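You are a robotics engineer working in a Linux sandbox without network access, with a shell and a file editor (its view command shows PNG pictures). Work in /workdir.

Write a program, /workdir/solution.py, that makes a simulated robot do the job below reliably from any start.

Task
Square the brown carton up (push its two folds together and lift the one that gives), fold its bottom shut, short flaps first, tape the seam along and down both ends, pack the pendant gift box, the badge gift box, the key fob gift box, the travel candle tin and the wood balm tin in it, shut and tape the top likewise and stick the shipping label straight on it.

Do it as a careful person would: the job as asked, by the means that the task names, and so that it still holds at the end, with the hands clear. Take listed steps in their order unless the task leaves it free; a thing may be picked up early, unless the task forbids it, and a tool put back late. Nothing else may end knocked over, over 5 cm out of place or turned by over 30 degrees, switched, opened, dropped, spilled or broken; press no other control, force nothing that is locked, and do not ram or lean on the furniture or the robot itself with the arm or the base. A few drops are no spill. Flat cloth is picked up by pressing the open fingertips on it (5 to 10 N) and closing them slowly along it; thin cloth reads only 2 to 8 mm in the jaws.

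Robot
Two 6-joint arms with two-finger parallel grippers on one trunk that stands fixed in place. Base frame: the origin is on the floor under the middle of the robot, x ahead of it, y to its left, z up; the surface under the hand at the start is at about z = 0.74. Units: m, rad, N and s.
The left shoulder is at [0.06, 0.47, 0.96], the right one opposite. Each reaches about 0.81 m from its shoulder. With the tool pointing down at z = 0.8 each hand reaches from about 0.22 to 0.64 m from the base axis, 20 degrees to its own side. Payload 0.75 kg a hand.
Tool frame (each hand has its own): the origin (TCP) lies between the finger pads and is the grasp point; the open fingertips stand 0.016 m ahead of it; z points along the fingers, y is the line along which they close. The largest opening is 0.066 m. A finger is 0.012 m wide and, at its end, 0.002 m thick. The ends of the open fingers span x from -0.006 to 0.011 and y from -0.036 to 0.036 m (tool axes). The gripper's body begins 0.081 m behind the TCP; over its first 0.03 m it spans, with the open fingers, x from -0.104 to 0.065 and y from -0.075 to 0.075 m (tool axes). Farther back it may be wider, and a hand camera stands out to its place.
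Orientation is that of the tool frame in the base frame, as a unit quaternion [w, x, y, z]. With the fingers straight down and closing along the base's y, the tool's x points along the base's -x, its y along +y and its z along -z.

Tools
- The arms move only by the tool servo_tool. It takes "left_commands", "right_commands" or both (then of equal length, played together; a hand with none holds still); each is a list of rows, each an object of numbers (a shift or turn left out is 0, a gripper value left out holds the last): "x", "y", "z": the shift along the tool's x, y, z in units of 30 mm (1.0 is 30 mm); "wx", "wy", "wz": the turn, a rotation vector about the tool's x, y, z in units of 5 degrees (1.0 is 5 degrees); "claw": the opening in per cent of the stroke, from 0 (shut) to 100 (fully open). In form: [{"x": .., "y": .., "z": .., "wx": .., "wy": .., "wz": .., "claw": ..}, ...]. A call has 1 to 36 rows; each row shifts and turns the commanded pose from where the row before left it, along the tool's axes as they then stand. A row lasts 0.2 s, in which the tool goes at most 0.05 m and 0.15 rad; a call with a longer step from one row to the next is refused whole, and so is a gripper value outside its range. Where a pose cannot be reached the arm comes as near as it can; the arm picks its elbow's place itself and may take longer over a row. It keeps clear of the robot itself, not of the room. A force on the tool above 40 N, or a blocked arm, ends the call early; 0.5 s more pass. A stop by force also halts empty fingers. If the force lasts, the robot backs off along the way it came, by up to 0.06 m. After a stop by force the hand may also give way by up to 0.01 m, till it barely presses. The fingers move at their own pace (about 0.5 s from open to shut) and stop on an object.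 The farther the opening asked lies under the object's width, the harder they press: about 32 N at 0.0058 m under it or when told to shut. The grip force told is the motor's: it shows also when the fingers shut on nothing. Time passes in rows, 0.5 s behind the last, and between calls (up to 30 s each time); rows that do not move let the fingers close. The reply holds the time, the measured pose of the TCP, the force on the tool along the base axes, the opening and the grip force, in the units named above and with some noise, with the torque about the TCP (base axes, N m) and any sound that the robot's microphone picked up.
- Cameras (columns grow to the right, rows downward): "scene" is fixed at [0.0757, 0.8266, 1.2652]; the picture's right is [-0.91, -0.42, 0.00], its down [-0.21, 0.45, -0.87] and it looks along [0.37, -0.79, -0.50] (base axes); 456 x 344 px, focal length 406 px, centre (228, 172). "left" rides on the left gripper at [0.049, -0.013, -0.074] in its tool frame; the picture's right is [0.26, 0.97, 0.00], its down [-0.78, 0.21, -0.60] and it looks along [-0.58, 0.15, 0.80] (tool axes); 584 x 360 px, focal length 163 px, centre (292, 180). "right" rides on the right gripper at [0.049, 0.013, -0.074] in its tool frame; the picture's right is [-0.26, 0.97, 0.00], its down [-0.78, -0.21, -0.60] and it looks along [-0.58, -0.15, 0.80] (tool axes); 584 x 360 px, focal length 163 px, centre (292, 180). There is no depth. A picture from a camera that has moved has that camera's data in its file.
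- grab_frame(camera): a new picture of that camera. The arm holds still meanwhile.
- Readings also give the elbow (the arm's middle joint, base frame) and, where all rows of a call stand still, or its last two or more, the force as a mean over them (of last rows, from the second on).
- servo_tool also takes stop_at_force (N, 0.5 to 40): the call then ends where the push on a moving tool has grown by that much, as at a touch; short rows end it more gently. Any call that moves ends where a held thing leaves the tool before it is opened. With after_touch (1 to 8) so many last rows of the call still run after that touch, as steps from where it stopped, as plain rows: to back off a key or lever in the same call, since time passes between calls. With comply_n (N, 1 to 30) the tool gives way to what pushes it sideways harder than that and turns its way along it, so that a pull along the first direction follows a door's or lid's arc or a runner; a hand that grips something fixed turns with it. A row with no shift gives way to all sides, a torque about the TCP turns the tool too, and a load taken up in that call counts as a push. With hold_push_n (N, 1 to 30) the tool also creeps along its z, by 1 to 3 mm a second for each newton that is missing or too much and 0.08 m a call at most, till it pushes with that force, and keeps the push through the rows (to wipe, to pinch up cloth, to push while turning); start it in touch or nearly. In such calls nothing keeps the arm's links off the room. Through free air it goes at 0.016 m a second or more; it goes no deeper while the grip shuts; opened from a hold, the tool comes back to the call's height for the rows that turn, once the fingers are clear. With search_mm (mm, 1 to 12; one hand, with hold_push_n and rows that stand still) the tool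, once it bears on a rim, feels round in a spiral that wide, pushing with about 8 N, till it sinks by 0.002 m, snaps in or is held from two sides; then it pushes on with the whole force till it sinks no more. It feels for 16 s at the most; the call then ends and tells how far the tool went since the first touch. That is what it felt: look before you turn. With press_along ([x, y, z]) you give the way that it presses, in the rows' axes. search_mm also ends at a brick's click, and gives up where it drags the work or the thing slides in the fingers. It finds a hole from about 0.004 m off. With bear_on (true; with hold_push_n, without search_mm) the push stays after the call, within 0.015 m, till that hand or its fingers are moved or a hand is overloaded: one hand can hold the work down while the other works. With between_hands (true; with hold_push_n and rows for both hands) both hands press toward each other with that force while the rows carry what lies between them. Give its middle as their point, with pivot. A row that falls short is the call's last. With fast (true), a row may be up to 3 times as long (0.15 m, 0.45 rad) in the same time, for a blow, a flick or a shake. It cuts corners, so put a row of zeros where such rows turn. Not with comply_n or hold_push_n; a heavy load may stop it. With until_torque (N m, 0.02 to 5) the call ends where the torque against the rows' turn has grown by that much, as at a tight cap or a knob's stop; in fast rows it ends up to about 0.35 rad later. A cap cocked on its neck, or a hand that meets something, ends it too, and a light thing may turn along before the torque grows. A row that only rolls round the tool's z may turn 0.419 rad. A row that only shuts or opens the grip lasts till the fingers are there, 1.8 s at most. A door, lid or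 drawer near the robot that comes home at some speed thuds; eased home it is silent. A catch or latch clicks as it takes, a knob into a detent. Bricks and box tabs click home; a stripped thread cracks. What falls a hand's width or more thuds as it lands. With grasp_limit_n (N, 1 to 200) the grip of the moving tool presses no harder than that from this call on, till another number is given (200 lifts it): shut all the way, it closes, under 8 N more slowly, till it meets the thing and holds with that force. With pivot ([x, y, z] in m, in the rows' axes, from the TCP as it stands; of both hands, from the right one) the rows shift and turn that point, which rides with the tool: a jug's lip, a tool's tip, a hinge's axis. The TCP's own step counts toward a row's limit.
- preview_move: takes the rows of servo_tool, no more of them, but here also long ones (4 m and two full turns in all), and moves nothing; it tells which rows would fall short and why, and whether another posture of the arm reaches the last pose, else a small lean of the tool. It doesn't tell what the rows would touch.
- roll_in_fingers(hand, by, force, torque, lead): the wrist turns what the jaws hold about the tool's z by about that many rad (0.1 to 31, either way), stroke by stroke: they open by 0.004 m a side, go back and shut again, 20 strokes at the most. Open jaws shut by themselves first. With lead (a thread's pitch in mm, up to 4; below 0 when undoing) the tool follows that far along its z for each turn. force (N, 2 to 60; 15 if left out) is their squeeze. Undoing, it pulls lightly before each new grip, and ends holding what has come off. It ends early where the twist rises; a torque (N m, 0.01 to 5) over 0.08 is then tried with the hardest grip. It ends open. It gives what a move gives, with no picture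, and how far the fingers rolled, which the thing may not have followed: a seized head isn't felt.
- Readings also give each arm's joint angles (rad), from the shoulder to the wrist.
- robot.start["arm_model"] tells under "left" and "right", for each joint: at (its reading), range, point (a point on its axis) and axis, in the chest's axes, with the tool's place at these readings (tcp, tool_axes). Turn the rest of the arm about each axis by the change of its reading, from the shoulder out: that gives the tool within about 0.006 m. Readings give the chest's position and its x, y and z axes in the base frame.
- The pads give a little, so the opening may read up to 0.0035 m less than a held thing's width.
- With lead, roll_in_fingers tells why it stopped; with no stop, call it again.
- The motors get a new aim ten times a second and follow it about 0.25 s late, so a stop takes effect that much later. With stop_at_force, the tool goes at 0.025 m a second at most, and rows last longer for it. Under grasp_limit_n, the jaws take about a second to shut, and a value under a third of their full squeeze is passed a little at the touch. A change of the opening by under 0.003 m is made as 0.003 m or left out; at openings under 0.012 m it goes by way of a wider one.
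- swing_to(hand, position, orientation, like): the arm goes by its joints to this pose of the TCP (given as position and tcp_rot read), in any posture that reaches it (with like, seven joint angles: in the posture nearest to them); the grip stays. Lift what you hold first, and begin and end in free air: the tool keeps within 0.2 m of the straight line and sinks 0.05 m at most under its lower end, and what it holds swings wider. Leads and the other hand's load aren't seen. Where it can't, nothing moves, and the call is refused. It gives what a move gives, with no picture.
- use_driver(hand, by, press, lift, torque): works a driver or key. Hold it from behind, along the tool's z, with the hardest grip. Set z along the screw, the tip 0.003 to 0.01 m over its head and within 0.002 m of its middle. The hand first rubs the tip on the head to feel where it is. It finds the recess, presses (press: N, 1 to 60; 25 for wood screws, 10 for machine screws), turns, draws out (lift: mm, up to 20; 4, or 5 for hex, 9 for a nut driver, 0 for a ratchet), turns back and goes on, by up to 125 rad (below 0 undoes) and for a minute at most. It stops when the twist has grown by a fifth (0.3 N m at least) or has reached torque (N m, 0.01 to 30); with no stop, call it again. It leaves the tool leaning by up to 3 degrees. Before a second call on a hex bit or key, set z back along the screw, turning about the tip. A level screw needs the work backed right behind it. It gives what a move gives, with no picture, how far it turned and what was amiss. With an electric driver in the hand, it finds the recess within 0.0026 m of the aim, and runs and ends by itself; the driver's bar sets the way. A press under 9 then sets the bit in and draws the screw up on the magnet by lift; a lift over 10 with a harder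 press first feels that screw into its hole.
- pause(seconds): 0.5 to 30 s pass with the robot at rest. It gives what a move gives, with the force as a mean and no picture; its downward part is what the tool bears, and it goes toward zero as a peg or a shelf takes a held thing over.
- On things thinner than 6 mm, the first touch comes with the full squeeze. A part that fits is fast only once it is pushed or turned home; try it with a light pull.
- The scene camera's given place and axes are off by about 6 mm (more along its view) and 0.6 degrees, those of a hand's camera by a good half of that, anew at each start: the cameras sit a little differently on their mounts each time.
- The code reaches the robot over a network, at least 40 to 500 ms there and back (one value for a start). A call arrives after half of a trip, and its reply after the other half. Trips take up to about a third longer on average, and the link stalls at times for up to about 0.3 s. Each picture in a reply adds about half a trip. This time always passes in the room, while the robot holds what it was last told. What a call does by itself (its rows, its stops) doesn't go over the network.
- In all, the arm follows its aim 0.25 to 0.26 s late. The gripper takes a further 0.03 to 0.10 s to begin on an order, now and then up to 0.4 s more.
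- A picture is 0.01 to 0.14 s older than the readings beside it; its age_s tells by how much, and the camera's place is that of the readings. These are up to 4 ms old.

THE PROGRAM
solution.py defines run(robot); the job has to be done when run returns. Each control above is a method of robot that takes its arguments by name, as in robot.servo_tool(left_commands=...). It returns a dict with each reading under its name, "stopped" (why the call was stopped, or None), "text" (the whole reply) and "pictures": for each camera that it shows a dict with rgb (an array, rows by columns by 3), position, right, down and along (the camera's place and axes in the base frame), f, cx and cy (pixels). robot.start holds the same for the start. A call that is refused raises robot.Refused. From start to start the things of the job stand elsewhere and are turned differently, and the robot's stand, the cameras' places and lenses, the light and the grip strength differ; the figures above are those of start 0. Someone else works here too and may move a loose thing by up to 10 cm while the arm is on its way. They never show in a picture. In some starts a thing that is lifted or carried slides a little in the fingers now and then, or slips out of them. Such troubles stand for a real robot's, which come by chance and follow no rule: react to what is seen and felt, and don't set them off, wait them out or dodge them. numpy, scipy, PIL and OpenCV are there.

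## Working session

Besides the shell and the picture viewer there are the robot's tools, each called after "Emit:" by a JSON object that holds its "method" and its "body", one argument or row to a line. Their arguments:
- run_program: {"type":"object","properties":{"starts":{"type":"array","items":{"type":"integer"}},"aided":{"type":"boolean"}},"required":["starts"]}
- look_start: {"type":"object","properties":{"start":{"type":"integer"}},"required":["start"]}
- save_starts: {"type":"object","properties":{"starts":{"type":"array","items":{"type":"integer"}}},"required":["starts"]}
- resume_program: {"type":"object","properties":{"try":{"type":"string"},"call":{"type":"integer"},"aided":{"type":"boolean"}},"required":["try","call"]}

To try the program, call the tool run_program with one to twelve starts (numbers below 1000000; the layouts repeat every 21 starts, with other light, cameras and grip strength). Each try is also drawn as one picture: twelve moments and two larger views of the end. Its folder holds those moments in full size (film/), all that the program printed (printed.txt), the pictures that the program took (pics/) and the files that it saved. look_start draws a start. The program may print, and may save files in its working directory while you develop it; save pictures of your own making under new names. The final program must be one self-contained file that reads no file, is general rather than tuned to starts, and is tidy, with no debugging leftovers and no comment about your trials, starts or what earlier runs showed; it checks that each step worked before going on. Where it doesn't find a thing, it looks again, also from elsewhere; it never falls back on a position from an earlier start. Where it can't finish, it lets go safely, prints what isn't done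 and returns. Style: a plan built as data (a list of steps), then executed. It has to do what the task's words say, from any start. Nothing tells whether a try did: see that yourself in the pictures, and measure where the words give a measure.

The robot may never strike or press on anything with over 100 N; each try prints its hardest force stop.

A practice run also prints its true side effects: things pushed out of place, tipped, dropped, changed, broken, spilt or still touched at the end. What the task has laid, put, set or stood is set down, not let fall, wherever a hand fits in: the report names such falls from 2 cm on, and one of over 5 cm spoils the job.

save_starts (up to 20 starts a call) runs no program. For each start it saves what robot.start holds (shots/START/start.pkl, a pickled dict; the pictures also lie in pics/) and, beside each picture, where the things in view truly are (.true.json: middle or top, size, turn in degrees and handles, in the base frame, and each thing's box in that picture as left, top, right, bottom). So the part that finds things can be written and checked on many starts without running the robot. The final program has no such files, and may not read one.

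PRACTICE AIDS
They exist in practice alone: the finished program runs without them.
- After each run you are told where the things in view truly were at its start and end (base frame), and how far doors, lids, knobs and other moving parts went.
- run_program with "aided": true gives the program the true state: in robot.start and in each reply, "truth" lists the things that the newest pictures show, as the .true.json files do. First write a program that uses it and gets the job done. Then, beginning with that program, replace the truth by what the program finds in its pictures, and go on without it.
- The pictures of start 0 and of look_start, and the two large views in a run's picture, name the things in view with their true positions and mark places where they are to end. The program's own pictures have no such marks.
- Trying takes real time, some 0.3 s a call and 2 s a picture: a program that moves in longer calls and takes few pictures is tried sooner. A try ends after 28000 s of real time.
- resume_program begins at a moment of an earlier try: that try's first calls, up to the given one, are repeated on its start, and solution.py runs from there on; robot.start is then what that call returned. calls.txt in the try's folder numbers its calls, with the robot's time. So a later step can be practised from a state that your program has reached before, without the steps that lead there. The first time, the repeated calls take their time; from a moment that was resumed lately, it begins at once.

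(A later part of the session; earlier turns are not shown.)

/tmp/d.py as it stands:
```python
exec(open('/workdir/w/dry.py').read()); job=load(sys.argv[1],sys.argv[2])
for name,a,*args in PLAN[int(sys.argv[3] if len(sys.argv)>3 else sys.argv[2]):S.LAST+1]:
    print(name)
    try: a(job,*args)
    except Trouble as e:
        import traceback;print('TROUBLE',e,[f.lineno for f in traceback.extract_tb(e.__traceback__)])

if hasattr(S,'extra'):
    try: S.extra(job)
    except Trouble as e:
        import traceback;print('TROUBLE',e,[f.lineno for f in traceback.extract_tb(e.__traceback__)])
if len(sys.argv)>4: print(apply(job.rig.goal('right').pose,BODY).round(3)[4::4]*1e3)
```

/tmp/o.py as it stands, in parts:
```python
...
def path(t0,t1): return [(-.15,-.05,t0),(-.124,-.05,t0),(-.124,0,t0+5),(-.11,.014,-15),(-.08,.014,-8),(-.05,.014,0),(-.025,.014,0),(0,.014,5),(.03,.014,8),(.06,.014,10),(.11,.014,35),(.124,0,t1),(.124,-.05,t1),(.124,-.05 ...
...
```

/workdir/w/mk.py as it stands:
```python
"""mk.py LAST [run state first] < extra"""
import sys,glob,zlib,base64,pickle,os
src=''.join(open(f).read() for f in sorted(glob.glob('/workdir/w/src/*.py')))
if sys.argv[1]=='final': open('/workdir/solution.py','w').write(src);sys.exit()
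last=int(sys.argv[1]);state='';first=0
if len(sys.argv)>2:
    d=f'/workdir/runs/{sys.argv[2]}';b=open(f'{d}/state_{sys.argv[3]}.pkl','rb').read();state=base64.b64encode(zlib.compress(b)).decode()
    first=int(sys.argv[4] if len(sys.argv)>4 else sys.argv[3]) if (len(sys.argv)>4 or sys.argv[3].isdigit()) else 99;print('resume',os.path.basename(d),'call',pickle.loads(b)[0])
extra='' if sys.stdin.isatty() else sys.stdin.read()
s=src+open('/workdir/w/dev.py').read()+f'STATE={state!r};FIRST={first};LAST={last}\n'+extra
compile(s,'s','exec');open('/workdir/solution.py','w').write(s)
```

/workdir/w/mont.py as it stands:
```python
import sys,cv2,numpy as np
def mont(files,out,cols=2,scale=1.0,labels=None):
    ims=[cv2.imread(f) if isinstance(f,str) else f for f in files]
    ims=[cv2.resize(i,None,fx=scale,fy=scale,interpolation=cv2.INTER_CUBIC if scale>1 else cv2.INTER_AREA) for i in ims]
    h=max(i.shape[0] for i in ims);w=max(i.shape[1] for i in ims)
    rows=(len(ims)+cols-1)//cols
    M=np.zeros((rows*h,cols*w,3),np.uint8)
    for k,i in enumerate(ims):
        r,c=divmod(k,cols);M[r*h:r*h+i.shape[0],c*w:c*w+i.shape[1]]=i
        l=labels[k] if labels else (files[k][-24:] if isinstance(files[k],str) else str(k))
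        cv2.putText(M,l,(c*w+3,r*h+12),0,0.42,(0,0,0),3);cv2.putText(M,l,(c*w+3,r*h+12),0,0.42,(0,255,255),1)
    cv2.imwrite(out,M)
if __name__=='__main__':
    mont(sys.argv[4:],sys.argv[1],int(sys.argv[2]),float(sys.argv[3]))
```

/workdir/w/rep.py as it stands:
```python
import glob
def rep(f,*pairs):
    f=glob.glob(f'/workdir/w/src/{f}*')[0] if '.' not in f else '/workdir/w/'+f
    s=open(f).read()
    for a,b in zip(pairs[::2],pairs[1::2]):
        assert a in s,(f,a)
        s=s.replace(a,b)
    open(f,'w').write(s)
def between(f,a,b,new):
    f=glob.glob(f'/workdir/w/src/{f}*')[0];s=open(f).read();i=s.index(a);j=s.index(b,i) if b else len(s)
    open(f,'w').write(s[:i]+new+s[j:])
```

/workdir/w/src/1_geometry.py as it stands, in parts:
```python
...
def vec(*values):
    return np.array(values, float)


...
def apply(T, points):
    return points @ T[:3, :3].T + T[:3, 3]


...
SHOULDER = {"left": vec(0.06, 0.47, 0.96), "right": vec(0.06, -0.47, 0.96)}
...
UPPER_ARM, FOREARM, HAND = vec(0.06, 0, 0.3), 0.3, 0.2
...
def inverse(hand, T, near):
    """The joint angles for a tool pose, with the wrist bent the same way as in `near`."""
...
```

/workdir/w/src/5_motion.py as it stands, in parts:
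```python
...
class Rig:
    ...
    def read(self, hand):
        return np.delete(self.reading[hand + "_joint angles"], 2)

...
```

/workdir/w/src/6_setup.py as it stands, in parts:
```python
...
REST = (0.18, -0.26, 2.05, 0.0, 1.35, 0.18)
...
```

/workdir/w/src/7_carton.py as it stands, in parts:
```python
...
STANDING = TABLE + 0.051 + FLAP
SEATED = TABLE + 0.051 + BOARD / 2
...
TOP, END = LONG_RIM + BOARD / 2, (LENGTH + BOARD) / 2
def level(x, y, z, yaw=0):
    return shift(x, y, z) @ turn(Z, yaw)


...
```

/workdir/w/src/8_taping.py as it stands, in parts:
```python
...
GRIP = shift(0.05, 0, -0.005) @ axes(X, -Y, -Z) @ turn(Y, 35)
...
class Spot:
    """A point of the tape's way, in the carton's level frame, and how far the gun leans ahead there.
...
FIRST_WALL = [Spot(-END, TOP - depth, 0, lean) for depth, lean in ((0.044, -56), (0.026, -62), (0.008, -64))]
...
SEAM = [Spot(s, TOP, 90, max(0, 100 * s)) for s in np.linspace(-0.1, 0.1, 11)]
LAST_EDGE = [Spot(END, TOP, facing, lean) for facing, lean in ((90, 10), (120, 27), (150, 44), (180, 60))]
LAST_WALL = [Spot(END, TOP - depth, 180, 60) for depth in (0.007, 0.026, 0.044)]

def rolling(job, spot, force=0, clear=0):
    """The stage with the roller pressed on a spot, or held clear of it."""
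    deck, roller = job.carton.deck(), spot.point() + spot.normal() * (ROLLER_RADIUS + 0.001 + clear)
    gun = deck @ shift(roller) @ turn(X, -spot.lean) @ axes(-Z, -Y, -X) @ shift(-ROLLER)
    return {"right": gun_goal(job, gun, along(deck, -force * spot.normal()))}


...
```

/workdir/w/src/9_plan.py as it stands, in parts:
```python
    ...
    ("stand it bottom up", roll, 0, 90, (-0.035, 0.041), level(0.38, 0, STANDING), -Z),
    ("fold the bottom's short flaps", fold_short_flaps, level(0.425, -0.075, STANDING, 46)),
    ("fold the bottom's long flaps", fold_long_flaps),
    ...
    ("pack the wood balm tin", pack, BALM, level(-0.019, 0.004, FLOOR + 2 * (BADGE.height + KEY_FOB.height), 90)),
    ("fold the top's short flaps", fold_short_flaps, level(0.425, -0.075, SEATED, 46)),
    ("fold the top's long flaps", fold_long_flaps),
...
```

View /workdir/w/a.png

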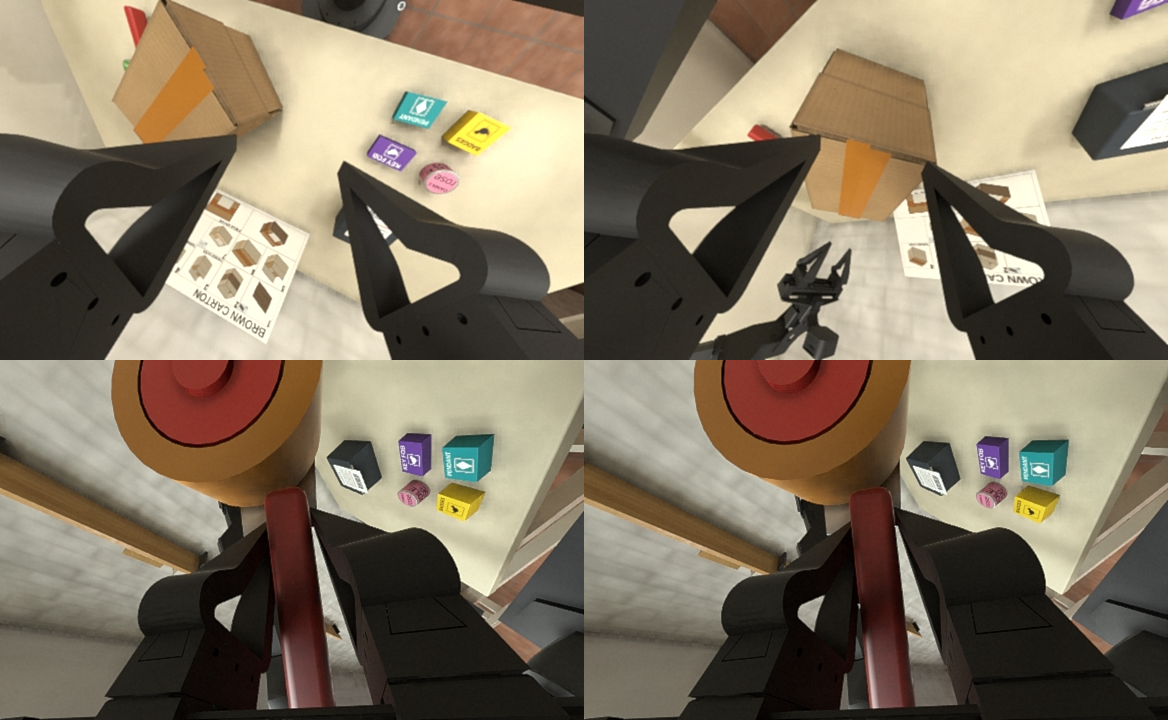

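```bash
cd /workdir; cat w/dry.py | head -70; cat > /tmp/r.py <<'EOF'
exec(open('/workdir/w/lib.py').read())
class J: pass
job=J();job.gun_in_tool=inv(GRIP)
for z in (STANDING,SEATED):
  for (x,y,yaw) in ((.42,-.077,45),(.425,-.075,46),(.425,-.075,48),(.42,-.08,48),(.42,-.08,50)):
    job.carton=J();job.carton.deck=lambda:level(x,y,z,yaw);o=[]
    for sp in [FIRST_WALL[0],FIRST_WALL[2]]+[Spot(END,TOP-d,180,L) for L in (60,72,80) for d in (.007,.044)]:
        T=rolling(job,sp,clear=.008)['right'].pose;w=apply(T,-Z*HAND);o.append('%.3f'%norm(w-SHOULDER['right']))
    print('%.2f'%z,x,y,yaw,*o,w.round(3),inverse('right',T,vec(*REST)).round(2))
EOF
python3 /tmp/r.py
```

```text
"""dry run of solution.py's plan on an ideal robot: checks reach, clearance"""
import sys,io,contextlib
sys.path.insert(0,'/workdir');sys.path.insert(0,'/workdir/w')
import solution as S,numpy as np
from solution import *
BODY=np.vstack([block((-.002,.008),(-.002,.002),(.016,)),block((-.02,.02),(-.078,.078),(-.071,-.096)),block((.04,.062),(-.03,.03),(-.071,-.091)),block((-.115,0),(-.02,.02),(-.094,-.139)),block((-.03,.03),(-.03,.03),(-.2,))])
SEEN=[];LOW=.76;NOM={'red tape gun':shift(.357,-.308,.769)@turn(Z,5)}
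def TRY(f,*a):
    try: f(*a)
    except AttributeError: pass
import itertools
from scipy.spatial import cKDTree
SG=np.array(list(itertools.product((1,-1),repeat=6)))
def phantom(h,q):
    T,p,l=chain(h,q);return norm(np.linalg.solve(np.c_[np.cross(l,place(T)-p),l],(SG*FRICTION*STIFFNESS).T)[:3],axis=0).max()
import json,glob
LAY={}
for n_ in range(5):
    T_={t['name']:t for f in glob.glob(f'/workdir/shots/{n_}/pics/*.true.json') for t in json.load(open(f))['things']}
    L_={k:(shift(vec(*t['centre']))@turn(Z,t['yaw']),vec(*t['size'])/2) for k,t in T_.items() if 'carton' not in k and 'feeder' not in k}
    L_['feeder']=(L_['shipping label'][0]@shift(0,.026,-.038),vec(.06,.059,.0375))
    G_=shift(.407 if n_==2 else .357,-.308,.769)@turn(Z,5);L_['gun']=(G_@shift(.006,0,0),vec(.064,.016,.016))
    for a_ in(0,30,60): L_[f'gun roll{a_}']=(G_@shift(.129,.026,0)@turn(Z,a_),vec(.046,.046,.029))
    L_['gun head']=(G_@shift(.2,-.012,0),vec(.047,.034,.029));LAY[n_]=L_
def dense(xs,ys,zs): return block(*[np.linspace(a,b,2+int(abs(b-a)/.012)) for a,b in(xs,ys,zs)])
DENSE=np.vstack([dense((-.02,.02),(-.078,.078),(-.071,-.096)),dense((.04,.062),(-.03,.03),(-.071,-.091)),dense((-.115,0),(-.02,.02),(-.094,-.139)),dense((-.03,.03),(-.03,.03),(-.096,-.2))])
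def fingers(g): return np.vstack([block((-.002-.012*t,.008+.012*t),(s*g/2,s*(g/2+.002+.022*min(1,2*t))),(.016-.087*t,)) for s in(1,-1) for t in np.linspace(0,1,8)])
import os
CLAW={'left':.066,'right':.066};SKIP=set(os.environ.get('SKIP','').split());ONLY=[int(c) for c in os.environ.get('ONLY','01234')]
def boardgap(job,h,Q):
    P=np.vstack([apply(forward(h,q),DENSE) for q in Q]);m=1
    for B in job.carton.boards():
        E=np.array([B[4]-B[0],B[2]-B[0],B[1]-B[0]]);L=norm(E,axis=1);d=abs((P-B.mean(0))@(E/L[:,None]).T)-L/2;m=min(m,(norm(np.maximum(d,0),axis=1)+np.minimum(d.max(1),0)).min())
    return m
def near(h,Q):
    P=np.vstack([apply(forward(h,q),np.vstack([DENSE,fingers(CLAW[h])])) for q in Q]);P=P[P[:,2]<.83];o={}
    for n in ONLY:
        for k,(T,half) in LAY[n].items():
            if len(P) and not any(s in k for s in SKIP):
                d=abs(apply(inv(T),P))-half;d=(norm(np.maximum(d,0),axis=1)+np.minimum(d.max(1),0)).min()
                if d<min(float(os.environ.get("NEAR",.008)),o.get(k[:5],(1,))[0]): o[k[:5]]=(d,n)
    return ' '.join(f'{k}@{n}:{d*1e3:.0f}' for k,(d,n) in o.items())
def dry(job,verbose=True):
    rig=job.rig;rig.robot=type('R',(),dict(n=0,seen=[],log=[],Refused=KeyError,T={}))()
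    def play(self,tracks,claw=None,**o):
        out=[]
        for h,t in tracks.items():
            for q,g in t: self.arms[h].command(q,g)
            Q=np.array([q for q,g in t]);B=np.vstack([apply(forward(h,q),BODY[4:]) for q in Q]);r=max(norm(apply(forward(h,q),-Z*.2)-SHOULDER[h]) for q in Q)
            ph=max(phantom(h,q) for q in Q);m=min((Q-JOINT_LOW).min(),(JOINT_HIGH-Q).min());slab=B[B[:,0]<.165]
            w=[t_ for t_,c in((f'reach {r:.3f} phantom {ph:.0f}',ph>31),(f'margin {m:.2f}',m<.15),(f'q5 {abs(Q[:,4]).min():.2f}',abs(Q[:,4]).min()<.2),(f'low {B[:,2].min():.3f}',B[:,2].min()<LOW),('slab %.3f'%slab[:,2].min() if len(slab) else '',len(slab)>0 and slab[:,2].min()<.87),(f'far {B[:,0].max():.2f}',B[:,0].max()>.66 and abs(B[B[:,0]>.66][:,1]).min()<.22)) if c]
            c=claw.get(h) if isinstance(claw,dict) else claw
            if c is not None: CLAW[h]=c*.00066
            nr=near(h,Q);w+=[nr] if nr else []
            if os.environ.get('BOARD') and boardgap(job,h,Q)<.016: w.append('board %.0f'%(boardgap(job,h,Q)*1e3))
            if w: out.append(f"{h} {len(t)} rows to {place(t[-1][1].pose)*1e3} q {Q[-1].round(2).tolist()} "+' '.join(w))
            self.reading=dict(self.reading);self.reading[h+'_grip_force']=20;self.reading[h+'_joint angles']=np.insert(Q[-1]-self.arms[h].offset,2,0)
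        n=max(len(t) for t in tracks.values());PT=lambda h,k:apply(forward(h,tracks[h][k][0] if h in tracks else self.arms[h].q),np.vstack([DENSE,fingers(CLAW[h])]))
        d=min(cKDTree(PT('left',k)).query(PT('right',k))[0].min() for k in range(n))
        if d<.04: out.append(f'hands {d:.3f}')
        L=[f.lineno for f in __import__('traceback').extract_stack() if f.filename.endswith('solution.py')][:-1]
        if out and (L not in SEEN or os.environ.get('BOARD') or os.environ.get('ALL')): SEEN.append(L);print('  line',L,*out)
    def swing(self,h,q): self.arms[h].anchor(q)
    Rig.play=play;Rig.swing=swing;Rig.look=lambda s,c:None;Rig.call=lambda *a,**k:None
    NOM.update({k:T for k,(T,h) in LAY[ONLY[-1]].items() if k.endswith(('box','tin','label'))});job.places.update(NOM);S.fit_world=lambda *a,**k:Fit(np.zeros(len(a[3])),0,99,1);S.holds=lambda *a:True;Thing.match=lambda s,v,p,*a:(1,p)
    S.approach=lambda job,hand,th,above: (job.rig.travel({hand:above(NOM[th.name])}),job.places.update({th.name:NOM[th.name]}),NOM[th.name])[2];Rig.gap=lambda s,h:.02
    Thing.shows=lambda *a:True;S.lab=S.item=S.st=S.truth=S.gun=S.see_gun=S.checkpoint=lambda *a,**k:None;S.is_taped0=S.is_taped;S.is_taped=lambda job:(TRY(S.is_taped0,job),True)[1];S.track=lambda *a,**k:[]
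def load(run,state):
    import glob,pickle
    n,d=pickle.load(open(glob.glob(f'/workdir/runs/{run}*')[0]+f'/state_{state}.pkl','rb'));job=object.__new__(Job);vars(job).update(FRESH());vars(job).update(unpack(d));dry(job);return job
0.87 0.42 -0.077 45 0.533 0.544 0.562 0.554 0.575 0.571 0.582 0.581 [0.01 0.11 0.96] [ 1.66  1.09  0.77 -1.5   1.45  0.43]
0.87 0.425 -0.075 46 0.544 0.556 0.557 0.550 0.570 0.566 0.577 0.576 [0.01 0.1  0.96] [ 1.66  1.06  0.83 -1.51  1.43  0.46]
0.87 0.425 -0.075 48 0.558 0.570 0.544 0.537 0.556 0.553 0.563 0.562 [0.01 0.09 0.96] [ 1.67  1.    0.96 -1.53  1.41  0.52]
0.87 0.42 -0.08 48 0.553 0.565 0.540 0.532 0.552 0.548 0.559 0.557 [0.   0.08 0.96] [ 1.68  0.98  1.   -1.53  1.42  0.54]
0.87 0.42 -0.08 50 0.566 0.579 0.527 0.519 0.538 0.534 0.545 0.543 [-0.01  0.07  0.96] [ 1.69  0.92  1.11 -1.55  1.39  0.6 ]
0.79 0.42 -0.077 45 0.530 0.542 0.550 0.547 0.570 0.571 0.582 0.586 [0.01 0.11 0.89] [ 1.66  1.25  0.71 -1.51  1.45  0.52]
0.79 0.425 -0.075 46 0.542 0.554 0.545 0.542 0.565 0.566 0.577 0.581 [0.01 0.1  0.89] [ 1.66  1.22  0.78 -1.53  1.43  0.56]
0.79 0.425 -0.075 48 0.556 0.568 0.532 0.529 0.551 0.553 0.563 0.567 [0.01 0.09 0.89] [ 1.67  1.15  0.92 -1.55  1.4   0.63]
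0.79 0.42 -0.08 48 0.550 0.563 0.527 0.525 0.547 0.548 0.559 0.563 [0.   0.08 0.89] [ 1.68  1.13  0.96 -1.55  1.41  0.65]
0.79 0.42 -0.08 50 0.564 0.577 0.514 0.511 0.533 0.534 0.545 0.549 [-0.01  0.07  0.89] [ 1.69  1.08  1.07 -1.57  1.39  0.72]
```

```bash
cd /workdir; python3 w/mk.py 5 </dev/null; python3 /tmp/d.py 098_start30 3 2>&1 | cut -c1-170 > /tmp/before.txt; cat > /tmp/ed.py <<'EOF'
import sys;sys.path.insert(0,'/workdir/w')
from rep import *
rep('8_','((90, 10), (120, 27), (150, 44), (180, 60))','((90, 10), (120, 31), (150, 52), (180, 73))','Spot(END, TOP - depth, 180, 60)','Spot(END, TOP - depth, 180, 73)')
rep('9_','level(0.425, -0.075, STANDING, 46)','level(0.423, -0.078, STANDING, 48)','level(0.425, -0.075, SEATED, 46)','level(0.423, -0.078, SEATED, 48)')
EOF
python3 /tmp/ed.py; python3 w/mk.py 5 </dev/null; python3 /tmp/d.py 098_start30 3 2>&1 | cut -c1-170 > /tmp/after.txt; cat /tmp/before.txt | awk '{$5="";$6="";print}' | sed 's/q \[[^]]*\]//' | cut -c1-120; echo ======; cat /tmp/after.txt | sed 's/q \[[^]]*\]//' | cut -c1-130
```

```text
fold the bottom's short  
line [1158] right 20   [ 503.8 -146.9 887.4]  reach 0.567 phantom 35
line [1160] right 1   [ 496.7 -140.1 894.3]  reach 0.569 phantom 36
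line [1161] right 5   [ 499. -142.3 958.3]  reach 0.594 phantom 61
line [1162] right 11   [ 486.2 -145. 1032.7]  reach 0.582 phantom 44
fold the bottom's long  
line [1187] left 11   [ 497.8 13.5 1022.2]  reach 0.566 phantom 34
line [1191] hands 0.031  
line [1192] hands 0.032  
tape the bottom   
line [1455, 1409, 1265]   rows to [ 406.8 -303.6 794. ]  gun@2:0 gun r@0:6
line [1455, 1409, 1267]   rows to [ 406.8 -303.6 764. ]  gun@2:0 gun r@0:6
line [1455, 1409, 1269,   1 rows to [ 406.8 -303.6 764. ]  gun@0:-15 gun r@0:6
line [1455, 1409, 1275]   rows to [ 471.4 -305.5 911.9]  gun@0:-14 gun r@0:3
44/f7 26/f7 8/f7 7/f7   line [1455, 1421, 1399] right 7 rows to [ 263.2 88.2 1137.4]  reach 0.558 phantom 31
line [1455, 1425] right   to [ 575. -212.9 1136.3]  reach 0.577 phantom 39
line [1455, 1426, 1288]   rows to [ 406.4 -302.3 779.6]  gun@0:-13 gun r@0:3
line [1455, 1426, 1290]   rows to [ 406.8 -303.6 764. ]  gun@0:-15 gun r@0:6
line [1455, 1426, 1293,   1 rows to [ 406.8 -303.6 764. ]  gun@2:3 gun r@0:7
line [1455, 1426, 1294,   5 rows to [ 396.8 -303.6 854. ]  gun@2:3
======
fold the bottom's short flaps
  line [1158] right 20 rows to [ 504.3 -147.1  887.4]  reach 0.568 phantom 35
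  line [1160] right 1 rows to [ 496.9 -140.5  894.3]  reach 0.570 phantom 36
  line [1161] right 5 rows to [ 499.3 -142.7  958.3]  reach 0.596 phantom 69
  line [1162] right 11 rows to [ 486.3 -145.5 1032.7]  reach 0.584 phantom 46
fold the bottom's long flaps
  line [1187] left 11 rows to [ 492.7   13.  1022.2]  reach 0.559 phantom 32
  line [1191] hands 0.031
  line [1192] hands 0.032
tape the bottom
  line [1455, 1409, 1265] right 3 rows to [ 406.8 -303.6  794. ]  gun@2:0 gun r@0:6
  line [1455, 1409, 1267] right 4 rows to [ 406.8 -303.6  764. ]  gun@2:0 gun r@0:6
  line [1455, 1409, 1269, 791] right 1 rows to [ 406.8 -303.6  764. ]  gun@0:-15 gun r@0:6
  line [1455, 1409, 1275] right 33 rows to [ 471.4 -305.5  911.9]  gun@0:-14 gun r@0:3
  line [1455, 1411] right 13 rows to [ 664.7 -288.9  950.8]  reach 0.568 phantom 34
  line [1455, 1413, 1332] right 2 rows to [ 652.1 -277.5  950.8]  reach 0.562 phantom 32
44/f7   line [1455, 1413, 1334] right 1 rows to [ 657.3 -282.2  950.6]  reach 0.565 phantom 32
  line [1455, 1413, 1339] right 3 rows to [ 651.4 -276.9  950.6]  reach 0.563 phantom 32
26/f7   line [1455, 1413, 1348] right 2 rows to [ 657.3 -282.2  950.6]  reach 0.565 phantom 32
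8/f7   line [1455, 1414] right 33 rows to [ 533.2 -170.5 1126.3]  reach 0.569 phantom 34
7/f7 26/f7 44/f7   line [1455, 1421, 1399] right 3 rows to [ 255.6   79.5 1167.4]  reach 0.561 phantom 32
  line [1455, 1425] right 18 rows to [ 577.8 -210.6 1136.3]  reach 0.566 phantom 34
  line [1455, 1426, 1288] right 31 rows to [ 406.4 -302.3  779.6]  gun@0:-13 gun r@0:3
  line [1455, 1426, 1290] right 2 rows to [ 406.8 -303.6  764. ]  gun@0:-15 gun r@0:6
  line [1455, 1426, 1293, 791] right 1 rows to [ 406.8 -303.6  764. ]  gun@2:3 gun r@0:7
  line [1455, 1426, 1294, 810] right 5 rows to [ 396.8 -303.6  854. ]  gun@2:3
```

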